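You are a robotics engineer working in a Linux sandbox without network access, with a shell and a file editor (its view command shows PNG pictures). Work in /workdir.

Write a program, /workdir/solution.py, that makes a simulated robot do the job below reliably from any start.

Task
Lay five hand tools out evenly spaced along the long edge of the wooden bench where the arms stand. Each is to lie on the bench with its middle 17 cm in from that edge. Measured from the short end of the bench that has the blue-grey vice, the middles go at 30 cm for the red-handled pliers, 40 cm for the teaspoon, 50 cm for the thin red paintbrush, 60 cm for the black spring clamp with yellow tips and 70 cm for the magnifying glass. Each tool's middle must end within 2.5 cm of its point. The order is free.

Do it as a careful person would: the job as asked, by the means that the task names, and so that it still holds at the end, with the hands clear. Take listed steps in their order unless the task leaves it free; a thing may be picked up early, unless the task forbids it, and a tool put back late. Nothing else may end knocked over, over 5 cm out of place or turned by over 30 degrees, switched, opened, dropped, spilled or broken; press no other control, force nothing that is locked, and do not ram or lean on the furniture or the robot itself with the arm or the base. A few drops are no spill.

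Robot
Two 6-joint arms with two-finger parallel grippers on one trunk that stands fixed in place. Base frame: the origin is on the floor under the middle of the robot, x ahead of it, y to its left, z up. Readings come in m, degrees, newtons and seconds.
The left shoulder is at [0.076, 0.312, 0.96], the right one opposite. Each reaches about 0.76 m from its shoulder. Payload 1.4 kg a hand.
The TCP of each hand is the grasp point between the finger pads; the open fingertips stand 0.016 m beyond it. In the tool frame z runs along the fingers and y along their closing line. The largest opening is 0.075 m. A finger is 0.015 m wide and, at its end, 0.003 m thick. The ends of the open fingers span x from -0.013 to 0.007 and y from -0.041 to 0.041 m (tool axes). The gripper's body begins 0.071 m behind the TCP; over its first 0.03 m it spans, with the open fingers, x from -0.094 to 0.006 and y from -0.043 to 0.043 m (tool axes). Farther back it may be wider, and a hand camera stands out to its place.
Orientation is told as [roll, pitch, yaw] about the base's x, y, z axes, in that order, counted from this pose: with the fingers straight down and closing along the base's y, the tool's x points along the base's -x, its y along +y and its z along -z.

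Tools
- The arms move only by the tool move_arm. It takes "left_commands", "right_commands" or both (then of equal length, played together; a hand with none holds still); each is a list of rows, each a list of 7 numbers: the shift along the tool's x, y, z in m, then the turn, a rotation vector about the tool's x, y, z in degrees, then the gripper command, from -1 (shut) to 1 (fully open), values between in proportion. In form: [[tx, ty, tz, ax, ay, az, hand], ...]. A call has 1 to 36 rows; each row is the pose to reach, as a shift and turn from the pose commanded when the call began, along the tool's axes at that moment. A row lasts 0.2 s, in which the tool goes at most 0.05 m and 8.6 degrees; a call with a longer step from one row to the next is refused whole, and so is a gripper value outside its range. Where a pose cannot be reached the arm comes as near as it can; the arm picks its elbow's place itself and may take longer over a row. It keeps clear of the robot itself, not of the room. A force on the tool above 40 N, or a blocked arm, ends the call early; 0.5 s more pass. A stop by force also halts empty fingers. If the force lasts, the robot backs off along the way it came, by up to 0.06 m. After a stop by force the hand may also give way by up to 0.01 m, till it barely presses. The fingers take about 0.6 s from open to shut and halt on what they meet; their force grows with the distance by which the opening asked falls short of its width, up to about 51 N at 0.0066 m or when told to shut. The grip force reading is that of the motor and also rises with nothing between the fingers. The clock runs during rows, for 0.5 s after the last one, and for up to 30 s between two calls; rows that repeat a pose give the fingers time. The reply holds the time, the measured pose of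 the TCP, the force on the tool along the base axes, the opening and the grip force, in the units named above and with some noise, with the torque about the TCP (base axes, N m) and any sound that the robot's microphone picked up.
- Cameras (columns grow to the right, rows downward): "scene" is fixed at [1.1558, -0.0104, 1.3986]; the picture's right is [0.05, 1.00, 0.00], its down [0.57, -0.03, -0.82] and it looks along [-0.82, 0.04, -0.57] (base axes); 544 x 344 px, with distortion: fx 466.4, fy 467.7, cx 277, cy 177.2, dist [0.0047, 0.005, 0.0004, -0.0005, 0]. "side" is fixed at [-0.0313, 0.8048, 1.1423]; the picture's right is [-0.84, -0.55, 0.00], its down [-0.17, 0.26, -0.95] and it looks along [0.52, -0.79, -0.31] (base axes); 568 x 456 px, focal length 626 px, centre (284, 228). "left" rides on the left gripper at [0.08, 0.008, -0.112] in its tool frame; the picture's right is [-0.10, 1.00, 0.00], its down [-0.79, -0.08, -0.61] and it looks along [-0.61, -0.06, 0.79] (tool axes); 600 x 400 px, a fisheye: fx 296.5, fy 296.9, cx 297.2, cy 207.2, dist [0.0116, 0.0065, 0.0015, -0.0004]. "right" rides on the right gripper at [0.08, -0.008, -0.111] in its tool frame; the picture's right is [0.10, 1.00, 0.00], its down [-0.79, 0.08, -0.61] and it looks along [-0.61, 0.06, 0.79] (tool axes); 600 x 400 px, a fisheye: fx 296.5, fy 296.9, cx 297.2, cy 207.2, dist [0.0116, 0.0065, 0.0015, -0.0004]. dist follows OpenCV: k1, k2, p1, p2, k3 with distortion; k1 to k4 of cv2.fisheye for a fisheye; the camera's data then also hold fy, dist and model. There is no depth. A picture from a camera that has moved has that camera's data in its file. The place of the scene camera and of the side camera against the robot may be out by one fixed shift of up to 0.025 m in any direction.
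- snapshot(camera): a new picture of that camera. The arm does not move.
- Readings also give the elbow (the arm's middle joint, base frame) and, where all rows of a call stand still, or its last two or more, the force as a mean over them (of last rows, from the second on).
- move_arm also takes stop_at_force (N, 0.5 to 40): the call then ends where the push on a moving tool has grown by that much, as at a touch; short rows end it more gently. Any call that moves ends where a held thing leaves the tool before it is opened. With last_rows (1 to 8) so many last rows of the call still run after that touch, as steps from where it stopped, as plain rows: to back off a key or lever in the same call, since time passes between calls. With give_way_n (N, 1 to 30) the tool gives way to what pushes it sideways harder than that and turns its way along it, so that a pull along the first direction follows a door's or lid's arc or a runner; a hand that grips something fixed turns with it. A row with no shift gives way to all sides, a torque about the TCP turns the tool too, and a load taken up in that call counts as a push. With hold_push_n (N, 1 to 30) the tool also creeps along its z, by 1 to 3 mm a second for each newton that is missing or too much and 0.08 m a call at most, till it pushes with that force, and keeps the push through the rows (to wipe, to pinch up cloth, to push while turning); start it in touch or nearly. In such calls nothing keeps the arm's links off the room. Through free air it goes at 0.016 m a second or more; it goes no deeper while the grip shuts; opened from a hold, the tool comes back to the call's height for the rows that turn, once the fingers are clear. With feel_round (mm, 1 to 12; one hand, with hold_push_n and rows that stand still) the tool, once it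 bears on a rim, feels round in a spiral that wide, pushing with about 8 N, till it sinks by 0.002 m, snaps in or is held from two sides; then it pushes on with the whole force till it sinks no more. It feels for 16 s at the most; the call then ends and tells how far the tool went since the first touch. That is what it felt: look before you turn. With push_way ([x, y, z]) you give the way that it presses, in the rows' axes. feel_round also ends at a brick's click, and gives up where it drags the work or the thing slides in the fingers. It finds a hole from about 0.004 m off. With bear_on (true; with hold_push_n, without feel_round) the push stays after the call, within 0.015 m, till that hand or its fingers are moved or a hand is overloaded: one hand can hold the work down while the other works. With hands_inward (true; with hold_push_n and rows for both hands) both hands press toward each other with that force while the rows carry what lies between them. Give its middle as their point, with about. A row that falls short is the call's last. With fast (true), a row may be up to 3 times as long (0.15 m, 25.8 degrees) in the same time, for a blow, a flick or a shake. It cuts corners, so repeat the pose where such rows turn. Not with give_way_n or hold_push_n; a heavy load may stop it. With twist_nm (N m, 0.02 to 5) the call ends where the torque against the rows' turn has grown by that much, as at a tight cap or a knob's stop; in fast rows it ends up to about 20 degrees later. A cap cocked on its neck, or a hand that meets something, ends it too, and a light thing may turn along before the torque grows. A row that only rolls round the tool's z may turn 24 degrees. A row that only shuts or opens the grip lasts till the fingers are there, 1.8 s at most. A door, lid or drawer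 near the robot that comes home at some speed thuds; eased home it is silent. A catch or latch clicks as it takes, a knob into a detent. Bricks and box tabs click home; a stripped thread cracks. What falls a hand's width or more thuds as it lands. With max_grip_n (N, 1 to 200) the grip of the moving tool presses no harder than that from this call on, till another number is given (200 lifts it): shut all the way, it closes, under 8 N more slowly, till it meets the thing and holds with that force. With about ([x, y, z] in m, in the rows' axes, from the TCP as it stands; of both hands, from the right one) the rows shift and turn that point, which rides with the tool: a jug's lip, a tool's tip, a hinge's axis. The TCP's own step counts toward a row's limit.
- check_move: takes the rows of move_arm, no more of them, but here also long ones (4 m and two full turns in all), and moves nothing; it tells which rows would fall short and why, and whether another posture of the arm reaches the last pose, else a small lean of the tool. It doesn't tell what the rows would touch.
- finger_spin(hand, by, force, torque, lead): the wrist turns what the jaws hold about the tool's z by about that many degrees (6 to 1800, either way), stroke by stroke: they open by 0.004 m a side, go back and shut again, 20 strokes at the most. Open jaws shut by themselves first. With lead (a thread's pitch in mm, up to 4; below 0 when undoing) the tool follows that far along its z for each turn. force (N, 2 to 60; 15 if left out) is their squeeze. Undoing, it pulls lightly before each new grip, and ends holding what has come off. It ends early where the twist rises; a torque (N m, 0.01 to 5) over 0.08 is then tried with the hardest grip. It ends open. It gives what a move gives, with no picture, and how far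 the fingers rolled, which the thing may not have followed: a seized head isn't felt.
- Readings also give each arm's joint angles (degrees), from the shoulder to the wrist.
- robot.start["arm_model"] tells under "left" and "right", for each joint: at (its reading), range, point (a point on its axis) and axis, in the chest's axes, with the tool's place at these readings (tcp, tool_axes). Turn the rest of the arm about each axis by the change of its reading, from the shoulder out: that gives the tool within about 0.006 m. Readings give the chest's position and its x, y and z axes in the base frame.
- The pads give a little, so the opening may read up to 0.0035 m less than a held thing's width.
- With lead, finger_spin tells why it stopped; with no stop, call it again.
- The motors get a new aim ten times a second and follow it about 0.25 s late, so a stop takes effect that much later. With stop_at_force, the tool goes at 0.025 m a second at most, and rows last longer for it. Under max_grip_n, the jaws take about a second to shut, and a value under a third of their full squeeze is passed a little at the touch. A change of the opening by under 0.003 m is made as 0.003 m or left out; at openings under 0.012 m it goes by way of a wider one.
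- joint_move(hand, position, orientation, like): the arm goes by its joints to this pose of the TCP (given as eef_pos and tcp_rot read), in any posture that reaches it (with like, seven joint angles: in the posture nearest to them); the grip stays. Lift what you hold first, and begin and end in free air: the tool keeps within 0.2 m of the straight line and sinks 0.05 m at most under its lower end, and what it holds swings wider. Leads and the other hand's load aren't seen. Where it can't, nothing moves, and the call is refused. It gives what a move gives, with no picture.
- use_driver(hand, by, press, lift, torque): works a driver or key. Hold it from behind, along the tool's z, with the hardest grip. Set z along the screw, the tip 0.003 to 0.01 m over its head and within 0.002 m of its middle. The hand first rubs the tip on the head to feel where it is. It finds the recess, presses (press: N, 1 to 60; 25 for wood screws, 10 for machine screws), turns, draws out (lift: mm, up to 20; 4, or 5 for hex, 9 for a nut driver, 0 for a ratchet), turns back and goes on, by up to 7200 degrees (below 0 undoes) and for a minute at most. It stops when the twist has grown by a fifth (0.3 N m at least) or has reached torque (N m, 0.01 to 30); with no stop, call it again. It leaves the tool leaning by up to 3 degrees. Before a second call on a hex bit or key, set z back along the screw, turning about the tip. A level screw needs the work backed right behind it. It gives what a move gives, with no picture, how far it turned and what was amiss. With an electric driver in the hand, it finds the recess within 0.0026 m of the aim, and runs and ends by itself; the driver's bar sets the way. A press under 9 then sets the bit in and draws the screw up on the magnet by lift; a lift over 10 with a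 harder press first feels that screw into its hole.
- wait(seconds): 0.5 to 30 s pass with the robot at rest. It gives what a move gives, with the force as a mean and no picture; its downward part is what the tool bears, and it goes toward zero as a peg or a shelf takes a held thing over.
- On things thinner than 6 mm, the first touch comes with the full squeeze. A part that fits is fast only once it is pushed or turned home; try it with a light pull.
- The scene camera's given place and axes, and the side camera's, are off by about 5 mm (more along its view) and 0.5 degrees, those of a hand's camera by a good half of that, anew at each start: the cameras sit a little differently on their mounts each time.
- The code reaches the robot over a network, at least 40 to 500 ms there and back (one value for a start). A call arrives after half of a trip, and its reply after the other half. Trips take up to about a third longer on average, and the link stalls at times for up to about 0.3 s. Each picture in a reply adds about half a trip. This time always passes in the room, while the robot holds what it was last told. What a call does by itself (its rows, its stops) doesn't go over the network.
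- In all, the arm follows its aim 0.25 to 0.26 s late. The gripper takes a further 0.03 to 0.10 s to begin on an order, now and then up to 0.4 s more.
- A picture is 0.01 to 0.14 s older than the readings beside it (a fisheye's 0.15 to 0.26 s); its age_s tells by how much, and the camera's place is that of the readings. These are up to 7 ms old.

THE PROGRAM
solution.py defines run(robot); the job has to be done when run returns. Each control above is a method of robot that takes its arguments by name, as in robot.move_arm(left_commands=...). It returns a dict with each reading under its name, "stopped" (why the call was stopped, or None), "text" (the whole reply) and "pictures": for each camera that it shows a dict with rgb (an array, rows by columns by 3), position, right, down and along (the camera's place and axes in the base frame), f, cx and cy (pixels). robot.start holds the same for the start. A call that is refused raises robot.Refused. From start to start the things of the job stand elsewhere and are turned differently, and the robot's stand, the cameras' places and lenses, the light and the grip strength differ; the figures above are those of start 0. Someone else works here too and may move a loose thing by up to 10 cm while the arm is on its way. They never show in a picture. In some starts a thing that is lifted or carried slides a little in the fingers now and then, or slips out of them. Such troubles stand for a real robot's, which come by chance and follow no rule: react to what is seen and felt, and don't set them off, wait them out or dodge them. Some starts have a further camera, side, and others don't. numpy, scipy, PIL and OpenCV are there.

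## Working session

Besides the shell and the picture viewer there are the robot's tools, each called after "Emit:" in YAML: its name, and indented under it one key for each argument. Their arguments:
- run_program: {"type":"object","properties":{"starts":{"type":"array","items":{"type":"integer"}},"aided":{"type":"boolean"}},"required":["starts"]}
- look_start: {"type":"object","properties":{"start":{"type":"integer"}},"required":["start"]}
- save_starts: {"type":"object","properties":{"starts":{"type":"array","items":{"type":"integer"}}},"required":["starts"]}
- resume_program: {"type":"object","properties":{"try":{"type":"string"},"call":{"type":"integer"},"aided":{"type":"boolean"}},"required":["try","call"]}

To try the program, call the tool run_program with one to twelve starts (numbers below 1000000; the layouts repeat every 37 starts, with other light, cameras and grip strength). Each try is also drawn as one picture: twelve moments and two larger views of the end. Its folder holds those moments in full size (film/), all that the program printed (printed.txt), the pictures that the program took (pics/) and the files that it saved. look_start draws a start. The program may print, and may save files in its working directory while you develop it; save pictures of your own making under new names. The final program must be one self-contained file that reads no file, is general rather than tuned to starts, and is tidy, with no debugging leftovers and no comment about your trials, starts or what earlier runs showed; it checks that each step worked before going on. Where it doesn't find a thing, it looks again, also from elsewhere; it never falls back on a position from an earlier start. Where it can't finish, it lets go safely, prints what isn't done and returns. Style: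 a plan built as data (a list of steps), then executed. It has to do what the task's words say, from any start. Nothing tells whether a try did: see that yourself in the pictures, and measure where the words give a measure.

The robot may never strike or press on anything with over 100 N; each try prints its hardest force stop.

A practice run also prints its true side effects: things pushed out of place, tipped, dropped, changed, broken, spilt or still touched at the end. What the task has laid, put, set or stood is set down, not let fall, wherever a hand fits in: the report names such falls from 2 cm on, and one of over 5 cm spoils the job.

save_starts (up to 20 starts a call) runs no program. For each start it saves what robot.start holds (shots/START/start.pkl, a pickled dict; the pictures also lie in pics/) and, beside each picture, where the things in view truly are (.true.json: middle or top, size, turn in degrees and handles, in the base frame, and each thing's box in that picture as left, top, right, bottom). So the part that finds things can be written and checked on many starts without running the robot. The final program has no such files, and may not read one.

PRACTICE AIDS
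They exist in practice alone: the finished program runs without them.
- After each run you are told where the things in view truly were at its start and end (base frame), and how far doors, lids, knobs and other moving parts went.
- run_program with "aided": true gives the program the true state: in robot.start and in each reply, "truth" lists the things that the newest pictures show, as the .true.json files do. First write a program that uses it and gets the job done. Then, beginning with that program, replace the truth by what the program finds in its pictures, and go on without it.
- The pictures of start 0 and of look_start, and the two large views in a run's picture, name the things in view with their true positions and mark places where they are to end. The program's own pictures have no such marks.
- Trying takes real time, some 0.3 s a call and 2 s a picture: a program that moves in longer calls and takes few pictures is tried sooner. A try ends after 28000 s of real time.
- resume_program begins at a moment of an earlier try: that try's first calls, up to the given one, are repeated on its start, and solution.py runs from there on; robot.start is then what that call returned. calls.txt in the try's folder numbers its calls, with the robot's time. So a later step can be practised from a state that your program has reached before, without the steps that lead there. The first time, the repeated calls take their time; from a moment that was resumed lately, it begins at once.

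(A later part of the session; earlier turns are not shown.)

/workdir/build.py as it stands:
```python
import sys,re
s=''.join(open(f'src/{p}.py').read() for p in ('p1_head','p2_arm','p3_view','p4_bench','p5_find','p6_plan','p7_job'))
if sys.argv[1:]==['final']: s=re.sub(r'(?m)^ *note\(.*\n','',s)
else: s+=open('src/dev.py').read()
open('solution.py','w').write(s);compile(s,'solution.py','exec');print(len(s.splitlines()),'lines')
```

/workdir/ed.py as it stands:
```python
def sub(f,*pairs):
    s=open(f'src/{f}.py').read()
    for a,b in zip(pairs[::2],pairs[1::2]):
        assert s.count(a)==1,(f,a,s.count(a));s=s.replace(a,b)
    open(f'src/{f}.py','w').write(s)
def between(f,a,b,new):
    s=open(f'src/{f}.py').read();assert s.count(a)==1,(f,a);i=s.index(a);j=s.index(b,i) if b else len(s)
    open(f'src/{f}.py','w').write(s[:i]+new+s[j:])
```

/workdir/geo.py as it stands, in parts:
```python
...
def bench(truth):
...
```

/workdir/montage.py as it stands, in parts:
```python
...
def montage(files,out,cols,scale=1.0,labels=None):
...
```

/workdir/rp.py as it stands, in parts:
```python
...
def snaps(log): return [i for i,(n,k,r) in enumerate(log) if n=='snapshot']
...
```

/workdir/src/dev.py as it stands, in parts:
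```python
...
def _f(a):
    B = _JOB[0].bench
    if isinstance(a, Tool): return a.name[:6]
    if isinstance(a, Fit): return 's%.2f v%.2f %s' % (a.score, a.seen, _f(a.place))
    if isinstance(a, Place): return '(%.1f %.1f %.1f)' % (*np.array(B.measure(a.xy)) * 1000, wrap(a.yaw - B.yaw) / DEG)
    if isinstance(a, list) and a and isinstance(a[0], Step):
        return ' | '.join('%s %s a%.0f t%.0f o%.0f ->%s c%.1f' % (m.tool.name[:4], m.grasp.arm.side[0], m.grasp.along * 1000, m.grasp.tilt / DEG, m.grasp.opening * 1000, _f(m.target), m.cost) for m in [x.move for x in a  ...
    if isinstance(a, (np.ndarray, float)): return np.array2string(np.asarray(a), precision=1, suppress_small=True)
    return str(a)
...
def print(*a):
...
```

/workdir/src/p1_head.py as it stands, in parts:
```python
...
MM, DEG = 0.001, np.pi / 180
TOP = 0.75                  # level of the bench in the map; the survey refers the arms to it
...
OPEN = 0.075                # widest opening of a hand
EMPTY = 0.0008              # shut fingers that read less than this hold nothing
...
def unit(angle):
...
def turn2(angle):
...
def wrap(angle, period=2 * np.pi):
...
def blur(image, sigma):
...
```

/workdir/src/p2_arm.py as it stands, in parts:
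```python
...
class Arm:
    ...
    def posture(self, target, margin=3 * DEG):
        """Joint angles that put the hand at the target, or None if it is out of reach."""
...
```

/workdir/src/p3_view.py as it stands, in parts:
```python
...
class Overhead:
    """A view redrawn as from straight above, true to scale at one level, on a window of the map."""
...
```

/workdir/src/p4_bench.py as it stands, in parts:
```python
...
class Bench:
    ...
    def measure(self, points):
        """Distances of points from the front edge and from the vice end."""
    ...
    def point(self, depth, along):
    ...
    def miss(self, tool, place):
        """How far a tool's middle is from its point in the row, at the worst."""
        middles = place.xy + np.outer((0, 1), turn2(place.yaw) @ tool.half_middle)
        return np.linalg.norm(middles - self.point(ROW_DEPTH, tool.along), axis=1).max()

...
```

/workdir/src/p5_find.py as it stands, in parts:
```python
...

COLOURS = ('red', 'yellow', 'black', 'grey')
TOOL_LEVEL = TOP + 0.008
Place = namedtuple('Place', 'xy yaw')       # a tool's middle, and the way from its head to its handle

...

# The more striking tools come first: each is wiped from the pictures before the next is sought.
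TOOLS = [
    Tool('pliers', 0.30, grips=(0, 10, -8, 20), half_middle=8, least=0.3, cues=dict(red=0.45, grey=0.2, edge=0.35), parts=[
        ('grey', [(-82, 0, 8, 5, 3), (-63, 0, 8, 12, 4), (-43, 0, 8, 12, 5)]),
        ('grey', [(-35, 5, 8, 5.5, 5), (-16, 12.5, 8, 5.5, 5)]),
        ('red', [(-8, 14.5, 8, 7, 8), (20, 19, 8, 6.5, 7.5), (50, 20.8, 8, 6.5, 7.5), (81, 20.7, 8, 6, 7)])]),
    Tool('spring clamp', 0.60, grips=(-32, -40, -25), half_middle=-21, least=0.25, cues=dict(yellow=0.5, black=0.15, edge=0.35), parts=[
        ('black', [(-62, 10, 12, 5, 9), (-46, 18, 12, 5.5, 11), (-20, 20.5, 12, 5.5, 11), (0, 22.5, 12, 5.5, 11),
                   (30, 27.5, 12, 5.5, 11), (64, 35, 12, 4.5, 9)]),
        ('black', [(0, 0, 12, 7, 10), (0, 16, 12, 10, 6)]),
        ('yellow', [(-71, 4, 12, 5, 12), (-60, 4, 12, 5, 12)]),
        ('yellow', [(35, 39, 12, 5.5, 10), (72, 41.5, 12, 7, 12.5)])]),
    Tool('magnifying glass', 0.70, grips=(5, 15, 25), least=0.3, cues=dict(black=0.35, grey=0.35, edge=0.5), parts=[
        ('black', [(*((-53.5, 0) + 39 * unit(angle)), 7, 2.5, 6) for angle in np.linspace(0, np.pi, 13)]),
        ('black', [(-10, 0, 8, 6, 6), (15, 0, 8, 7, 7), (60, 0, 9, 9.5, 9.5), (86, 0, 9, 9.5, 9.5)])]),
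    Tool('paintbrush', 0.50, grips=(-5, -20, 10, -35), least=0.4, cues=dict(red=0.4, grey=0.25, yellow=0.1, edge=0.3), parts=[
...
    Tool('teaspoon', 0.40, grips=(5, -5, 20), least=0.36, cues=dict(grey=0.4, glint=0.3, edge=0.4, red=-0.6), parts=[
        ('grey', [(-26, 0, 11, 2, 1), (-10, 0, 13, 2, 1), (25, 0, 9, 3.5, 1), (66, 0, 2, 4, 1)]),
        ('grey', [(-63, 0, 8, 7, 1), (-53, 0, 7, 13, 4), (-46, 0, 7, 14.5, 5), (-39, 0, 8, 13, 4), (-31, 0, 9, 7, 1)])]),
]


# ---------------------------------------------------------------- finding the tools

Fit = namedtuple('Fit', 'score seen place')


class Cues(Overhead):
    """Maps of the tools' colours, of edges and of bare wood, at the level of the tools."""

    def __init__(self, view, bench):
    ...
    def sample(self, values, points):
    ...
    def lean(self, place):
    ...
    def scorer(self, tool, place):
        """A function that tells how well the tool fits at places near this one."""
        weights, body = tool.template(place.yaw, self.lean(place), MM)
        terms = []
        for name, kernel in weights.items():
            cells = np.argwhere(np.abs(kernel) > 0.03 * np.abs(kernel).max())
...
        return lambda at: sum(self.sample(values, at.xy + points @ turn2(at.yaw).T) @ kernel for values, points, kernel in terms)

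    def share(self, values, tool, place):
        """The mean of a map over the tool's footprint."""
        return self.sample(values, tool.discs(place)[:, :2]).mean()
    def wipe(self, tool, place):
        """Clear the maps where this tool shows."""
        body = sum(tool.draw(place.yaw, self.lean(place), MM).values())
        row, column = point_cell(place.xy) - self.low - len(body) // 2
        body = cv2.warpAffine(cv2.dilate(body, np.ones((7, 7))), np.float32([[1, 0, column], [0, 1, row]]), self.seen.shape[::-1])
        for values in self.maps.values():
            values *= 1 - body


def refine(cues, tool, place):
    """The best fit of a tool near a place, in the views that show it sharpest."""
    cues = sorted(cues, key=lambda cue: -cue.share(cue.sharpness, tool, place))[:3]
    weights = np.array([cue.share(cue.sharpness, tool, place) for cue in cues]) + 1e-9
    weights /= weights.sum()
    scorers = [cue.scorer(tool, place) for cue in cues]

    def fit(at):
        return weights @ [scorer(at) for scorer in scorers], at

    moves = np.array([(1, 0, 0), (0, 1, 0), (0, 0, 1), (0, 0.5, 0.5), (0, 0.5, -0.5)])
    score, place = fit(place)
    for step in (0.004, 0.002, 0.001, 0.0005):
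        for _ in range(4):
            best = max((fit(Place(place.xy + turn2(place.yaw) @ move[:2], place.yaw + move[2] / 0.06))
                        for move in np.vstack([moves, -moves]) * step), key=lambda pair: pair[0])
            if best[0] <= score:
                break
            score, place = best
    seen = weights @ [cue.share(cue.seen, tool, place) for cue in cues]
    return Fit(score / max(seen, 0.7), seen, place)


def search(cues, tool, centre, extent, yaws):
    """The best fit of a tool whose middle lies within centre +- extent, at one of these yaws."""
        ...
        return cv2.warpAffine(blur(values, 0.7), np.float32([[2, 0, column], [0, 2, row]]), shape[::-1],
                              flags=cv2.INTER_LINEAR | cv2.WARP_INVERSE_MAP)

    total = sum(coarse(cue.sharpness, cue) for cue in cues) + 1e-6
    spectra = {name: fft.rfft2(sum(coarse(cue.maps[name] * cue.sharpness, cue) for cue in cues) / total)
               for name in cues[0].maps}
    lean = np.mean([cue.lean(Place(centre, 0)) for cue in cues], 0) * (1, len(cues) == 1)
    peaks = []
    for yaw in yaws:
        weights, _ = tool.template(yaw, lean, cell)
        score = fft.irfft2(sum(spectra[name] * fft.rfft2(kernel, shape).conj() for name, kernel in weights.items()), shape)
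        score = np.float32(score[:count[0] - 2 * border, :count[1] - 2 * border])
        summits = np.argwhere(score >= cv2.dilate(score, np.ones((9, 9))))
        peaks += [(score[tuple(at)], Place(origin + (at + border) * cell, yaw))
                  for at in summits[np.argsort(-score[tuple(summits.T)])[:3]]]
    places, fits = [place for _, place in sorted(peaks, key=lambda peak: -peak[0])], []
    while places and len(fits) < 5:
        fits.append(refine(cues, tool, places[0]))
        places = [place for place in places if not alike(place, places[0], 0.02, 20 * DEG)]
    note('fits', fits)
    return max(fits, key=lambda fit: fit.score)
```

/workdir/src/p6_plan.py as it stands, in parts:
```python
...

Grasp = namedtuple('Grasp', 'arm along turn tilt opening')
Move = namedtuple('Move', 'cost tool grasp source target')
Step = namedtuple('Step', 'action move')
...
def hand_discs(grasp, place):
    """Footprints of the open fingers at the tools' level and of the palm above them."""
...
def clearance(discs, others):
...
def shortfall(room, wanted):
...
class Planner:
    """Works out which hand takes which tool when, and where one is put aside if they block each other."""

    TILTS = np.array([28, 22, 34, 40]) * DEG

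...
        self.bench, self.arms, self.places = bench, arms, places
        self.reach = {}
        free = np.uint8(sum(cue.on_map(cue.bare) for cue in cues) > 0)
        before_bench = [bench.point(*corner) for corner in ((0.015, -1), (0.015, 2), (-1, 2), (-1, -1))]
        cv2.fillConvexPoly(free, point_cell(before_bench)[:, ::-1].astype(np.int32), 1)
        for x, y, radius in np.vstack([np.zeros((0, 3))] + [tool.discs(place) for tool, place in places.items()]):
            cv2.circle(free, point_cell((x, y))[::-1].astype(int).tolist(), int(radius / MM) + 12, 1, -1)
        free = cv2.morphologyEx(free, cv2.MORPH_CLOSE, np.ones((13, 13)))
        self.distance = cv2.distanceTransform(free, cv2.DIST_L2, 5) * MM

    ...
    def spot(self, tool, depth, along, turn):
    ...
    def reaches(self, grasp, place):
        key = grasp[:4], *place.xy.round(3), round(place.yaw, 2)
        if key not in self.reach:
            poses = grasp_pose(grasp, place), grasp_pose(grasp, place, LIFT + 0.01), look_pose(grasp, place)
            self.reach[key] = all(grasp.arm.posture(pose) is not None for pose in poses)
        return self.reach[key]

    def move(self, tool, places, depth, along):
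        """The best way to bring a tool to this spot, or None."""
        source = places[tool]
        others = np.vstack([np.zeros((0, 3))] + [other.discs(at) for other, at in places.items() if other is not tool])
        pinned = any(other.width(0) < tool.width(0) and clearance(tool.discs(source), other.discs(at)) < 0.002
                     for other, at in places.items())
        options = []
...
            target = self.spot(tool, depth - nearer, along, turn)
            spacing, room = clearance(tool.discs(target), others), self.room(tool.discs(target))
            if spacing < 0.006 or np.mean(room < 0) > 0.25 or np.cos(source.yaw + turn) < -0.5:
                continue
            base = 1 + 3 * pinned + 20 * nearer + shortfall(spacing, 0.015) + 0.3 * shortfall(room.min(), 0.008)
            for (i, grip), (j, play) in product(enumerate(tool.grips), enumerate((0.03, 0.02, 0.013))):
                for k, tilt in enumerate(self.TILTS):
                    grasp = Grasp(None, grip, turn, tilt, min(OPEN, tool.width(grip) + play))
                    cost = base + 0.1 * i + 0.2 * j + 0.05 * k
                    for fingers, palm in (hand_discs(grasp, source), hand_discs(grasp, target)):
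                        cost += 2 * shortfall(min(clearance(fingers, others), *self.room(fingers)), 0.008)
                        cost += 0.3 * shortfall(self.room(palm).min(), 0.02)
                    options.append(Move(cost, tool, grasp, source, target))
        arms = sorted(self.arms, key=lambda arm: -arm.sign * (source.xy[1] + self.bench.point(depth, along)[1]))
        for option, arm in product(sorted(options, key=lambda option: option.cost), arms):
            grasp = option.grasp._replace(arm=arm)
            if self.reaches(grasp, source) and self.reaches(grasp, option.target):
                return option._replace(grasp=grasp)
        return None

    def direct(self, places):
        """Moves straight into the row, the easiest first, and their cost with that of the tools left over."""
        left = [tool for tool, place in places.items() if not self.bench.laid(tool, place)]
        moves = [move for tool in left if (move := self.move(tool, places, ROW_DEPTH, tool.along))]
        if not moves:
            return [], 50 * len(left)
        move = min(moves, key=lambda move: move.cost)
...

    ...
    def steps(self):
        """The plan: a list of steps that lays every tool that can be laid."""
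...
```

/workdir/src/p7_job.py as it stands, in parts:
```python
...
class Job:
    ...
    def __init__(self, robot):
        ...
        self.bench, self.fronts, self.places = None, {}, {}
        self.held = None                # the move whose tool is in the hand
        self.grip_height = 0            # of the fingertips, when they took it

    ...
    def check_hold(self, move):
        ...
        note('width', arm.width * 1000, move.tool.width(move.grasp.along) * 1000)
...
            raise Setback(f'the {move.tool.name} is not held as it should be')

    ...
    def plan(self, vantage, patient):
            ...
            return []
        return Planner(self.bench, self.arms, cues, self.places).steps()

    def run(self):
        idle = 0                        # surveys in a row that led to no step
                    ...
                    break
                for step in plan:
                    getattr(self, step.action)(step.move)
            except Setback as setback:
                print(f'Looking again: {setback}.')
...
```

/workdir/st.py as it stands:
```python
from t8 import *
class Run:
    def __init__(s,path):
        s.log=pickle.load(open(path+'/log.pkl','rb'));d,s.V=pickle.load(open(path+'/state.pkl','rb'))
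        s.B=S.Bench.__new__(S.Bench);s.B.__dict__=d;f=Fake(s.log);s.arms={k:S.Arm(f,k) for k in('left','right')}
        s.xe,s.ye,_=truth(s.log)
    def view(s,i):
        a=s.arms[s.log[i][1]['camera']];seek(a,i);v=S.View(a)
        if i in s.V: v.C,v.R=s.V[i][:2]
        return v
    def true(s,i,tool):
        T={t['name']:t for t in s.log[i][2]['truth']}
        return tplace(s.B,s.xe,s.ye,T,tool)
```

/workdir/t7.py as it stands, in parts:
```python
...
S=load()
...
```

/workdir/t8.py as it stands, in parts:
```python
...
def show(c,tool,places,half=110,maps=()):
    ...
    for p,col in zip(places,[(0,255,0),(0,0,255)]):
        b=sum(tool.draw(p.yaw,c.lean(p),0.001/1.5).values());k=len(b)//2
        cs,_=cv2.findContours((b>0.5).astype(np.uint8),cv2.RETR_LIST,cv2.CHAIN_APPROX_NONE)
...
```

```bash
cd /workdir && cat > e1.py <<'E'
from ed import *
between('p5_find',"Place = namedtuple(","# The more striking tools",'''# A tool's middle, the way from its head to its handle, and how far it stands open if it has a free hinge.
Place = namedtuple('Place', 'xy yaw spread', defaults=[0])


def alike(place, other, distance, angle):
    return np.linalg.norm(place.xy - other.xy) < distance and abs(wrap(place.yaw - other.yaw)) < angle


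class Tool:
    """A tool's point in the row, its shape, the cues that tell it, and where it may be gripped.

    The shape is one half of the tool, in mm: coloured chains of ellipsoids, each given as
    (along, across, height, radius, half height). The halves may spread about a hinge. The middle
    of a tool of two halves can be read as that of the whole or as that of one half, which lies
    half_middle across from it; both are to be in place.
    """

    def __init__(self, name, along, parts, cues, least, grips, half_middle=0, hinge=None):
        self.name, self.along, self.cues, self.least = name, along, cues, least
        self.grips, self.half_middle = np.array(grips) * MM, np.array([0, half_middle * MM])
        self.hinge = np.array([hinge or 0, 0]) * MM
        self.parts, self.balls = {}, {}
        for spread in np.arange(0, 43 if hinge else 1, 7) * DEG:
            half = [(colour, np.array(chain) * MM) for colour, chain in parts]
            half = [(colour, np.c_[self.swung(chain[:, :2], spread), chain[:, 2:]]) for colour, chain in half]
            self.parts[spread] = [(colour, chain * (1, side, 1, 1, 1)) for colour, chain in half for side in (1, -1)]
            self.balls[spread] = np.vstack([np.linspace(a, b, 2 + int(np.linalg.norm(b - a) / 0.008))
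                                            for _, chain in self.parts[spread] for a, b in zip(chain, chain[1:])])

    def swung(self, points, spread):
        return self.hinge + (points - self.hinge) @ turn2(spread / 2).T

    def middles(self, place):
        return place.xy + np.array([(0, 0), self.swung(self.half_middle, place.spread)]) @ turn2(place.yaw).T

    def discs(self, place):
        """The tool's footprint, as rows of x, y and radius."""
        balls = self.balls[place.spread]
        return np.c_[place.xy + balls[:, :2] @ turn2(place.yaw).T, balls[:, 3]]

    def width(self, grip, spread=0):
        balls = self.balls[spread]
        return 2 * (balls[:, 1] + balls[:, 3])[np.abs(balls[:, 0] - grip) < 0.01].max()

    def draw(self, place, lean, cell):
        """Masks by colour of the tool as an Overhead shows it; lean is the shift per height there."""
        size, fine = 2 * int(0.115 / cell) + 1, 3
        labels = np.zeros((size * fine, size * fine), np.uint8)
        circle = unit(np.linspace(0, 2 * np.pi, 16, endpoint=False)).T
        leaning = (circle @ lean)[:, None]
        for colour, chain in self.parts[place.spread]:
            radius, half = chain[:, 3, None, None], chain[:, 4, None, None]
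            centres = chain[:, :2] @ turn2(place.yaw).T + np.outer(TOP + chain[:, 2] - TOOL_LEVEL, lean)
            rims = (radius ** 2 * circle + half ** 2 * leaning * lean) / np.hypot(radius, half * leaning)
            rims = (((centres[:, None] + rims)[..., ::-1] / cell + size / 2) * fine * 16 - 8).round().astype(np.int32)
            for pair in zip(rims, rims[1:]):
                cv2.fillConvexPoly(labels, cv2.convexHull(np.vstack(pair)), COLOURS[colour], shift=4)
        return {colour: cv2.resize(np.float32(labels == COLOURS[colour]), (size, size), interpolation=cv2.INTER_AREA)
                for colour in dict(self.parts[0])}

    def template(self, place, lean, cell):
        """Weights on the cue maps that sum to a high score where the tool lies."""
        masks = self.draw(place, lean, cell)
        body = sum(masks.values())
        outside = (1 - 2 * blur(body, 0.0015 / cell)).clip(0)
        weights = {}
        for name, weight in self.cues.items():
            if name == 'edge':
                gx, gy = np.gradient(blur(body, max(0.6, MM / cell)))
                scale = weight / (gx * gx + gy * gy).sum()
                weights['cos'], weights['sin'] = scale * (gx * gx - gy * gy), scale * 2 * gx * gy
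            else:
                own = masks.get(name, body)
                around = blur(own, 0.006 / cell) * outside
                weights[name] = weight * (own / own.sum() - (weight > 0) * around / around.sum())
        return weights


''')
between('p5_find',"TOOLS = [","# ---------------------------------------------------------------- finding",'''TOOLS = [
    Tool('pliers', 0.30, grips=(0, 10, -8, 20, -20, -30), half_middle=8, hinge=-44,
         cues=dict(red=0.45, grey=0.2, edge=0.35), least=0.3, parts=[
             ('grey', [(-82, -2, 8, 3, 3), (-63, -6, 8, 6, 4), (-52, -4, 8, 7, 5)]),
             ('grey', [(-46, 0, 8, 12, 5), (-42, 0, 8, 12, 5)]),
             ('grey', [(-35, 5, 8, 5.5, 5), (-16, 12.5, 8, 5.5, 5)]),
             ('red', [(-8, 14.5, 8, 7, 8), (20, 19, 8, 6.5, 7.5), (50, 20.8, 8, 6.5, 7.5), (81, 20.7, 8, 6, 7)])]),
    Tool('spring clamp', 0.60, grips=(-32, -40, -25), half_middle=-21,
         cues=dict(yellow=0.5, black=0.15, edge=0.35), least=0.25, parts=[
             ('black', [(-62, 10, 12, 5, 9), (-46, 18, 12, 5.5, 11), (-20, 20.5, 12, 5.5, 11), (0, 22.5, 12, 5.5, 11),
                        (30, 27.5, 12, 5.5, 11), (64, 35, 12, 4.5, 9)]),
             ('black', [(0, 0, 12, 7, 10), (0, 16, 12, 10, 6)]),
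             ('yellow', [(-71, 4, 12, 5, 12), (-60, 4, 12, 5, 12)]),
             ('yellow', [(35, 39, 12, 5.5, 10), (72, 41.5, 12, 7, 12.5)])]),
    Tool('magnifying glass', 0.70, grips=(5, 15, 25),
         cues=dict(black=0.35, grey=0.35, edge=0.5), least=0.32, parts=[
             ('black', [(*((-53.5, 0) + 39 * unit(angle)), 7, 2.5, 6) for angle in np.linspace(0, np.pi, 13)]),
             ('black', [(-10, 0, 8, 6, 6), (15, 0, 8, 7, 7), (60, 0, 9, 9.5, 9.5), (86, 0, 9, 9.5, 9.5)])]),
    Tool('paintbrush', 0.50, grips=(-5, -20, 10, -35),
         cues=dict(red=0.4, grey=0.25, yellow=0.1, edge=0.3), least=0.4, parts=[
             ('yellow', [(-80, 0, 3, 0.8, 0.8), (-70, 0, 3, 2.7, 2.7), (-62, 0, 3, 2.3, 2.3)]),
             ('grey', [(-60, 0, 3, 2.3, 2.3), (-39, 0, 3, 2.8, 2.8)]),
             ('red', [(-36, 0, 3, 2.8, 2.8), (-10, 0, 3.4, 3.4, 3.4), (79, 0, 2, 1.8, 1.8)])]),
    Tool('teaspoon', 0.40, grips=(5, -5, 20),
         cues=dict(grey=0.4, glint=0.3, edge=0.4, red=-0.6), least=0.36, parts=[
             ('grey', [(-26, 0, 11, 2, 1), (-10, 0, 13, 2, 1), (25, 0, 9, 3.5, 1), (66, 0, 2, 4, 1)]),
             ('grey', [(-63, 0, 8, 7, 1), (-53, 0, 7, 13, 4), (-46, 0, 7, 14.5, 5), (-39, 0, 8, 13, 4),
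                       (-31, 0, 9, 7, 1)])]),
]


''')
sub('p5_find',"COLOURS = ('red', 'yellow', 'black', 'grey')","COLOURS = dict(red=1, yellow=2, black=3, grey=4)",
"""        weights, body = tool.template(place.yaw, self.lean(place), MM)
        terms = []
        for name, kernel in weights.items():
            cells = np.argwhere(np.abs(kernel) > 0.03 * np.abs(kernel).max())
            terms.append((np.float32(self.maps[name]), (cells - len(body) // 2) * MM @ turn2(place.yaw), kernel[tuple(cells.T)]))
        return lambda at: sum(self.sample(values, at.xy + points @ turn2(at.yaw).T) @ kernel for values, points, kernel in terms)
""","""        terms = []
        for name, kernel in tool.template(place, self.lean(place), MM).items():
            cells = np.argwhere(np.abs(kernel) > 0.03 * np.abs(kernel).max())
            points = (cells - len(kernel) // 2) * MM @ turn2(place.yaw)
            terms.append((np.float32(self.maps[name]), points, kernel[tuple(cells.T)]))
        return lambda at: sum(self.sample(values, at.xy + points @ turn2(at.yaw).T) @ kernel
                              for values, points, kernel in terms)
""","tool.draw(place.yaw, self.lean(place), MM)","tool.draw(place, self.lean(place), MM)",
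"place.yaw + move[2] / 0.06))","place.yaw + move[2] / 0.06, place.spread))",
"""    for yaw in yaws:
        weights, _ = tool.template(yaw, lean, cell)
        score = fft.irfft2(sum(spectra[name] * fft.rfft2(kernel, shape).conj() for name, kernel in weights.items()), shape)
        score = np.float32(score[:count[0] - 2 * border, :count[1] - 2 * border])
""","""    for yaw, spread in product(yaws, tool.parts):
        weights = tool.template(Place(centre, yaw, spread), lean, cell)
        spectrum = sum(spectra[name] * fft.rfft2(kernel, shape).conj() for name, kernel in weights.items())
        score = np.float32(fft.irfft2(spectrum, shape)[:count[0] - 2 * border, :count[1] - 2 * border])
""","* cell, yaw))","* cell, yaw, spread))")
sub('p4_bench',"""        middles = place.xy + np.outer((0, 1), turn2(place.yaw) @ tool.half_middle)
        return np.linalg.norm(middles - self.point""","""        return np.linalg.norm(tool.middles(place) - self.point""")
sub('p6_plan',"TILTS = np.array([28, 22, 34, 40]) * DEG","TILTS = np.array([28, 22, 34, 15, 40, 7, 48, 0]) * DEG",
"def __init__(self, bench, arms, cues, places):\n        self.bench, self.arms, self.places = bench, arms, places",
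"def __init__(self, bench, arms, cues, places, failed):\n        self.bench, self.arms, self.places, self.failed = bench, arms, places, failed",
"""            self.reach[key] = all(grasp.arm.posture(pose) is not None for pose in poses)
""","""            camera = poses[0].p + poses[0].R @ CAMERA
            self.reach[key] = camera[0] > BODY_FRONT and all(grasp.arm.posture(pose) is not None for pose in poses)
""","\nGrasp = namedtuple","""CAMERA = np.array([0.08, 0, -0.112])        # the hand's camera in the tool frame
BODY_FRONT = 0.21           # with the hand at the bench, its camera meets the robot's body behind this x

Grasp = namedtuple""")
between('p6_plan',"    def move(self, tool","    def direct(",'''    def grasps(self, tool, source, target, turn, others):
        """The ways to grip a tool for a move, each with a cost that grows where the hand is short of room."""
        for (i, along), (j, play), (k, tilt) in product(*map(enumerate, (tool.grips, self.PLAYS, self.TILTS))):
            width = tool.width(along, source.spread)
            grasp = Grasp(None, along, turn, tilt, min(OPEN, width + play))
            cost = 0.1 * i + 0.2 * j + 0.05 * k + 5 * shortfall(grasp.opening - width, 0.012)
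            cost += 0.08 * sum(int(move.grasp.along == along) + int(move.grasp.tilt == tilt)
                               for move in self.failed if move.tool is tool)
            for fingers, palm in (hand_discs(grasp, source), hand_discs(grasp, target)):
                cost += 2 * shortfall(min(clearance(fingers, others), *self.room(fingers)), 0.008)
                cost += 0.3 * shortfall(self.room(palm).min(), 0.02)
            yield cost, grasp

    def move(self, tool, places, depth, along):
        """The best way to bring a tool to this spot, or None."""
        source = places[tool]
        others = np.vstack([np.zeros((0, 3))] + [other.discs(at) for other, at in places.items() if other is not tool])
        pinned = any(other.width(0) < tool.width(0) and clearance(tool.discs(source), other.discs(at)) < 0.002
                     for other, at in places.items())
        options = []
        for turn, nearer in product((0, np.pi), (0, 0.005)):
            target = self.spot(tool, depth - nearer, along, turn)
            spacing, room = clearance(tool.discs(target), others), self.room(tool.discs(target))
            if spacing > 0.006 and np.mean(room < 0) < 0.25 and np.cos(source.yaw + turn) > -0.5:
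                base = 1 + 3 * pinned + 20 * nearer + shortfall(spacing, 0.015) + 0.3 * shortfall(room.min(), 0.008)
                options += [Move(base + cost, tool, grasp, source, target)
                            for cost, grasp in self.grasps(tool, source, target, turn, others)]
        arms = sorted(self.arms, key=lambda arm: -arm.sign * (source.xy[1] + self.bench.point(depth, along)[1]))
        for option, arm in product(sorted(options, key=lambda option: option.cost), arms):
            grasp = option.grasp._replace(arm=arm)
            if self.reaches(grasp, source) and self.reaches(grasp, option.target):
                return option._replace(grasp=grasp)
        return None

''')
sub('p6_plan',"48, 0]) * DEG\n","48, 0]) * DEG      # of the fingers, in order of liking\n    PLAYS = (0.03, 0.02, 0.013)                                 # by how much they open wider than the tool\n")
sub('p7_job',"""        if arm.width < EMPTY or abs(arm.width - move.tool.width(move.grasp.along)) > 0.014:
""","""        shut, spread = (move.tool.width(move.grasp.along, spread) for spread in (0, move.source.spread))
        if not max(EMPTY, shut - 0.014) < arm.width < spread + 0.014:
""","cues, self.places).steps()","cues, self.places, self.failed).steps()",
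"        self.held = None  ","        self.failed = []                # moves that met a setback\n        self.held = None  ",
"""                for step in plan:
                    getattr(self, step.action)(step.move)
""","                self.execute(plan)\n",
"    def run(self):",'''    def execute(self, plan):
        for step in plan:
            try:
                getattr(self, step.action)(step.move)
            except Setback:
                self.failed.append(step.move)
                raise

    def run(self):''')
sub('dev',"wrap(a.yaw - B.yaw) / DEG)\n","wrap(a.yaw - B.yaw) / DEG) + (' spread %.0f' % (a.spread / DEG) if a.spread else '')\n")
E
python e1.py && python build.py && sed -i 's/tool.draw(p.yaw,/tool.draw(p,/' t8.py && cat > t23.py <<'E'
from st import *
R=Run('runs/011_start87');tool=S.TOOLS[0];ims=[]
for a,b in((28,49),(200,233)):
    V=[R.view(k) for k in snaps(R.log) if a<k<=b][-8:];C=[S.Cues(v,R.B) for v in V];t0=time.time()
    f=S.search(C,tool,(R.B.point(.16,.5)[0],0),(.17,.7),np.arange(0,360,6)*S.DEG);print(f,time.time()-t0,[np.array(R.B.measure(m))*1000 for m in tool.middles(f.place)])
    c,v=max(zip(C,V),key=lambda c:c[0].share(c[0].sharpness,tool,f.place));c.rgb=S.Overhead(v,S.TOOL_LEVEL,R.B).rgb;ims+=show(c,tool,[f.place])[1:]
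for p,i in(('011_start87',28),('011_start7',30)):
    R=Run('runs/'+p);i=[k for k in snaps(R.log) if k>=i][0];v=R.view(i);c=S.Cues(v,R.B);c.rgb=S.Overhead(v,S.TOOL_LEVEL,R.B).rgb;tp=R.true(i,tool)
    f=S.search([c],tool,tp.xy,(.03,.03),tp.yaw+np.arange(-20,21,4)*S.DEG);print(f);ims+=show(c,tool,[f.place])[1:]
montage(ims,'v/a.png',4,1.1)
E
python t23.py
```

```text
1167 lines
Fit(score=np.float32(0.66552097), seen=np.float32(0.99999994), place=Place(xy=array([0.5, 0.3]), yaw=np.float64(6.220132218726594), spread=np.float64(0.4886921905584123))) 3.117213249206543 [array([155.0, 313.7]), array([153.0, 295.1])]
Fit(score=np.float32(0.6588959), seen=np.float32(0.96684533), place=Place(xy=array([0.5, 0.3]), yaw=np.float64(6.220132218726594), spread=np.float64(0.4886921905584123))) 3.3364689350128174 [array([155.0, 313.7]), array([153.0, 295.1])]
Fit(score=np.float32(0.7113747), seen=np.float32(0.997018), place=Place(xy=array([0.5, 0.3]), yaw=np.float64(-0.05217658978313525), spread=np.float64(0.4886921905584123)))
Fit(score=np.float32(0.77157617), seen=np.float32(0.92613), place=Place(xy=array([0.5, 0.3]), yaw=np.float64(-0.36510920993758345), spread=np.float64(0.0)))
```

View /workdir/v/a.png

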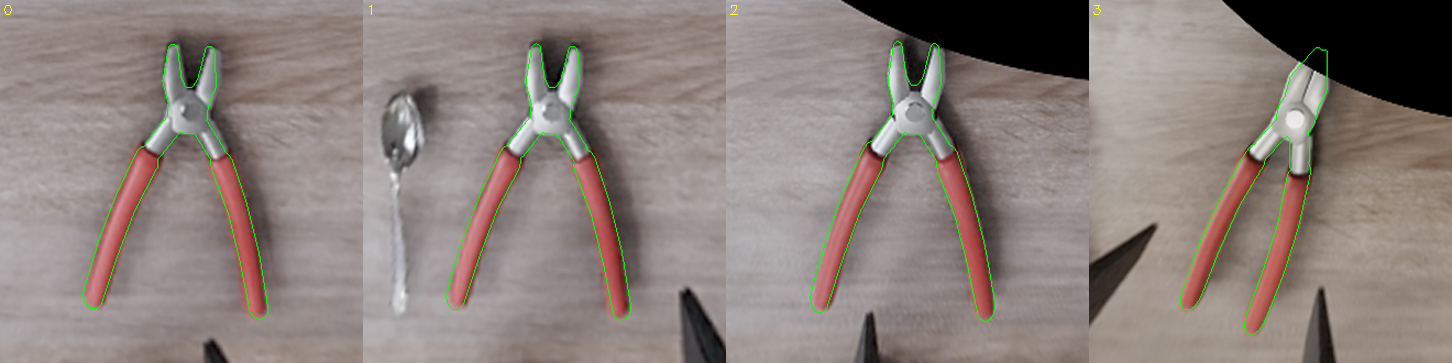

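```bash
cd /workdir && ls && wc -l src/*.py && cat src/p1_head.py src/p2_arm.py
```

```text
build.py
data.py
e1.py
ed.py
ev.py
geo.py
gt.py
gt003.pkl
kin.py
lg.py
lib0.py
lib1.py
master.pkl
montage.py
o1.txt
o2.txt
pics
pm.py
rp.py
runs
shots
solution.py
src
st.py
start0
t1.py
t10.py
t11.py
t12.py
t13.py
t14.py
t15.py
t16.py
t17.py
t18.py
t19.py
t2.py
t20.py
t21.py
t22.py
t23.py
t3.py
t4.py
t5.py
t6.py
t7.py
t8.py
t9.py
toolview.py
v
vis.py
   59 src/dev.py
   83 src/p1_head.py
  127 src/p2_arm.py
  169 src/p3_view.py
  131 src/p4_bench.py
  227 src/p5_find.py
  148 src/p6_plan.py
  223 src/p7_job.py
   19 src/p7_survey_only.py
 1186 total
"""Lay five hand tools out in a row along the front edge of the bench.

The hand cameras survey the bench. Its wood grain ties the pictures together, which gives the
bench's edges and what the arms' readings are off by. The tools are found by shape and colour.
From that a list of steps is built and executed. Each step checks its outcome, and a failed check
leads to a new survey and a new list. The job is done when a survey leaves no step to do.

Lengths are in metres and angles in radians, except where a table says otherwise.
"""
from collections import namedtuple
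from contextlib import suppress
from itertools import combinations, cycle, islice, product

import cv2
import numpy as np
from scipy import fft, ndimage
from scipy.optimize import least_squares
from scipy.spatial.transform import Rotation

MM, DEG = 0.001, np.pi / 180
TOP = 0.75                  # level of the bench in the map; the survey refers the arms to it
ROW_DEPTH = 0.17            # from the front edge to the tools' middles
TOLERANCE = 0.017           # the task's 25 mm, less what the measuring may be off by
OPEN = 0.075                # widest opening of a hand
EMPTY = 0.0008              # shut fingers that read less than this hold nothing


class Setback(Exception):
    """A step did not turn out as planned."""


# ---------------------------------------------------------------- small helpers

Pose = namedtuple('Pose', 'p R')
FINGERS_DOWN = np.diag([-1.0, 1.0, -1.0])


def unit(angle):
    return np.array([np.cos(angle), np.sin(angle)])


def turn2(angle):
    return np.array([unit(angle), unit(angle + np.pi / 2)]).T


def wrap(angle, period=2 * np.pi):
    return (angle + period / 2) % period - period / 2


def spin(vector):
    return Rotation.from_rotvec(vector).as_matrix()


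def rotvec(matrix):
    return Rotation.from_matrix(matrix).as_rotvec()


def blur(image, sigma):
    return cv2.GaussianBlur(image, (0, 0), sigma)


def ramp(values, low, high):
    return np.clip((values - low) / (high - low), 0, 1)


def hand_pose(position, yaw, tilt):
    """A hand that faces along yaw, with its fingers tilted forward from straight down."""
    return Pose(np.array(position, float), Rotation.from_euler('yz', [-tilt, yaw]).as_matrix() @ FINGERS_DOWN)


def shifted(pose, shift):
    return Pose(pose.p + shift, pose.R)


def corrected(pose, error):
    return Pose(pose.p + error[:3], spin(error[3:]) @ pose.R)


def gap(pose, target):
    """Shift and turn from a pose to another, along the base axes."""
    return np.r_[target.p - pose.p, rotvec(target.R @ pose.R.T)]


# ---------------------------------------------------------------- arms

class Arm:
    """One arm, with a running estimate of how far its true pose lies from its readings."""

    JOINTS = [0, 1, 3, 4, 5, 6]
    JOINT_ERROR = np.array([0.35, 0.3, 0.3, 1.3, 1.2, 2.0]) * DEG
    CYCLIC_ERROR = 0.25 * DEG
    HAND_ERROR = np.r_[[2.5 * MM] * 3, [0.4 * DEG] * 3]
    BASE_ERROR = np.array([3, 3, 6]) * MM
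    JOINT_SCATTER = 0.1 * DEG
    HAND_SCATTER = np.r_[[0.4 * MM] * 3, [0.1 * DEG] * 3]
    TERMS = 27

    def __init__(self, robot, side):
        self.robot, self.side = robot, side
        self.sign = 1 if side == 'left' else -1
        model = robot.start['arm_model'][side]
        chest, chest_axes = np.array(robot.start['chest position']), np.array(robot.start['chest axes'])
        self.zero = np.radians(model['at'])[self.JOINTS]
        self.limits = np.radians(model['range'])[self.JOINTS]
        self.pivots = chest + np.array(model['point'])[self.JOINTS] @ chest_axes
        self.axes = np.array(model['axis'])[self.JOINTS] @ chest_axes
        self.hand = Pose(chest + model['tcp'] @ chest_axes, spin(rotvec((model['tool_axes'] @ chest_axes).T)))
        self.bias, self.doubt = np.zeros(self.TERMS), np.eye(self.TERMS)
        self.opening, self.finger_offset = OPEN, 0.0
        self.read(robot.start)

    def read(self, reply):
        turn = Rotation.from_euler('xyz', reply[f'{self.side}_tcp_rot'], degrees=True).as_matrix()
        self.reading = Pose(np.array(reply[f'{self.side}_eef_pos']), turn @ FINGERS_DOWN)
        self.joints = np.radians(reply[f'{self.side}_joint angles'])[self.JOINTS]
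        self.width = reply[f'{self.side}_gripper_width']

    def forward(self, joints):
        """The hand's pose at these joint angles, and its Jacobian."""
        R, t, pivots, axes = np.eye(3), np.zeros(3), [], []
        for turn, pivot, axis in zip(spin(self.axes * (joints - self.zero)[:, None]), self.pivots, self.axes):
            pivots.append(R @ pivot + t)
            axes.append(R @ axis)
            t, R = t + R @ (pivot - turn @ pivot), R @ turn
        pose = Pose(R @ self.hand.p + t, R @ self.hand.R)
        return pose, np.hstack([np.cross(axes, pose.p - pivots), axes]).T

    def error_model(self, joints):
        """How the bias terms, and the scatter from pose to pose, show as an error of the hand."""
        pose, J = self.forward(joints)
        terms = np.hstack([J * self.JOINT_ERROR, J * np.sin(joints) * self.CYCLIC_ERROR,
                           J * np.cos(joints) * self.CYCLIC_ERROR, np.kron(np.eye(2), pose.R) * self.HAND_ERROR,
                           np.eye(6, 3) * self.BASE_ERROR])
        return terms, J @ J.T * self.JOINT_SCATTER ** 2 + np.diag(self.HAND_SCATTER ** 2)

    def error(self, joints):
        across = self.forward(joints)[0].R[:, 1]
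        return self.error_model(joints)[0] @ self.bias + np.r_[self.finger_offset * across, 0, 0, 0]

    @property
    def pose(self):
        return corrected(self.reading, self.error(self.joints))

    def posture(self, target, margin=3 * DEG):
        """Joint angles that put the hand at the target, or None if it is out of reach."""
        joints, aim = self.zero, target
        for _ in range(25):
            pose, J = self.forward(joints)
            miss = gap(pose, aim)
            if np.abs(miss).max() < 0.5 * MM:
                if aim is not target:
                    return joints
                aim = corrected(target, -self.error(joints))
                miss = gap(pose, aim)
            step = np.linalg.solve(J.T @ J + 1e-5 * np.eye(6), J.T @ miss)
            step /= max(1, np.abs(step).max() / 0.6)
            joints = np.clip(joints + step, self.limits[:, 0] + margin, self.limits[:, 1] - margin)
        return None

    def send(self, change=np.zeros(6), pace=0.04, rest=1):
        """Shift and turn the hand's command by this change, then let the arm settle."""
        shift, turn = change.reshape(2, 3) @ self.reading.R
        turn = np.degrees(turn)
        count = int(np.ceil(max(np.linalg.norm(shift) / pace, np.linalg.norm(turn) / (200 * pace), 1)))
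        if count + rest > 36:
            self.send(change / 2, pace, 0)
            return self.send(change / 2, pace, rest)
        rows = [[*map(float, np.r_[shift, turn] * min(1, row / count)), 2 * self.opening / OPEN - 1]
                for row in range(1, count + rest + 1)]
        try:
            reply = self.robot.move_arm(**{f'{self.side}_commands': rows})
        except self.robot.Refused as refusal:
            raise Setback(f'a move of the {self.side} arm was refused: {refusal}') from refusal
        self.read(reply)
        if reply['stopped']:
            raise Setback(f'the {self.side} arm was stopped: {reply["stopped"]}')

    def move(self, target, pace=0.04, within=0.02):
        """Go straight to the target; the soft joints are nudged on till the readings agree."""
        joints = self.posture(target, 0)
        if joints is None:
            raise Setback(f'a pose is out of the {self.side} arm\'s reach')
        aim = corrected(target, -self.error(joints))
        for share in (1, 1, 0.8, 0.8, 0.8):
            self.send(gap(self.reading, aim) * share, pace)
            miss = np.abs(gap(self.reading, aim) * [1, 1, min(1, within / 0.006), 0.1, 0.1, 0.1]).max()
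            if miss < within:
                return
        if miss > within + 0.005:
            raise Setback(f'the {self.side} hand stays {miss / MM:.0f} mm off its aim')

    def set_fingers(self, opening):
        self.opening = float(np.clip(opening, 0, OPEN))
        self.send(rest=3)

    def touch_down(self, target, beyond=0.012):
        """Lower the hand onto the target in shrinking steps, till it stops following; tells whether it did."""
        stalled, allowed = 0, 0.018         # at first the joints' slack has to be taken up
        while self.pose.p[2] > target.p[2] - beyond:
            before, change = self.reading.p[2], gap(self.pose, target)
            step = np.clip(0.5 * (-change[2] - 0.002), 0.003, 0.012)
            change *= 0.6 if change[2] < -0.004 else 0
            self.send(np.r_[change[:2], -step, change[3:]], 0.006, rest=0)
            sunk = before - self.reading.p[2]
            stalled, allowed = (stalled + step - sunk, allowed) if sunk < 0.4 * step else (0, 0.004)
            if stalled > allowed:
                return True
        return False
```

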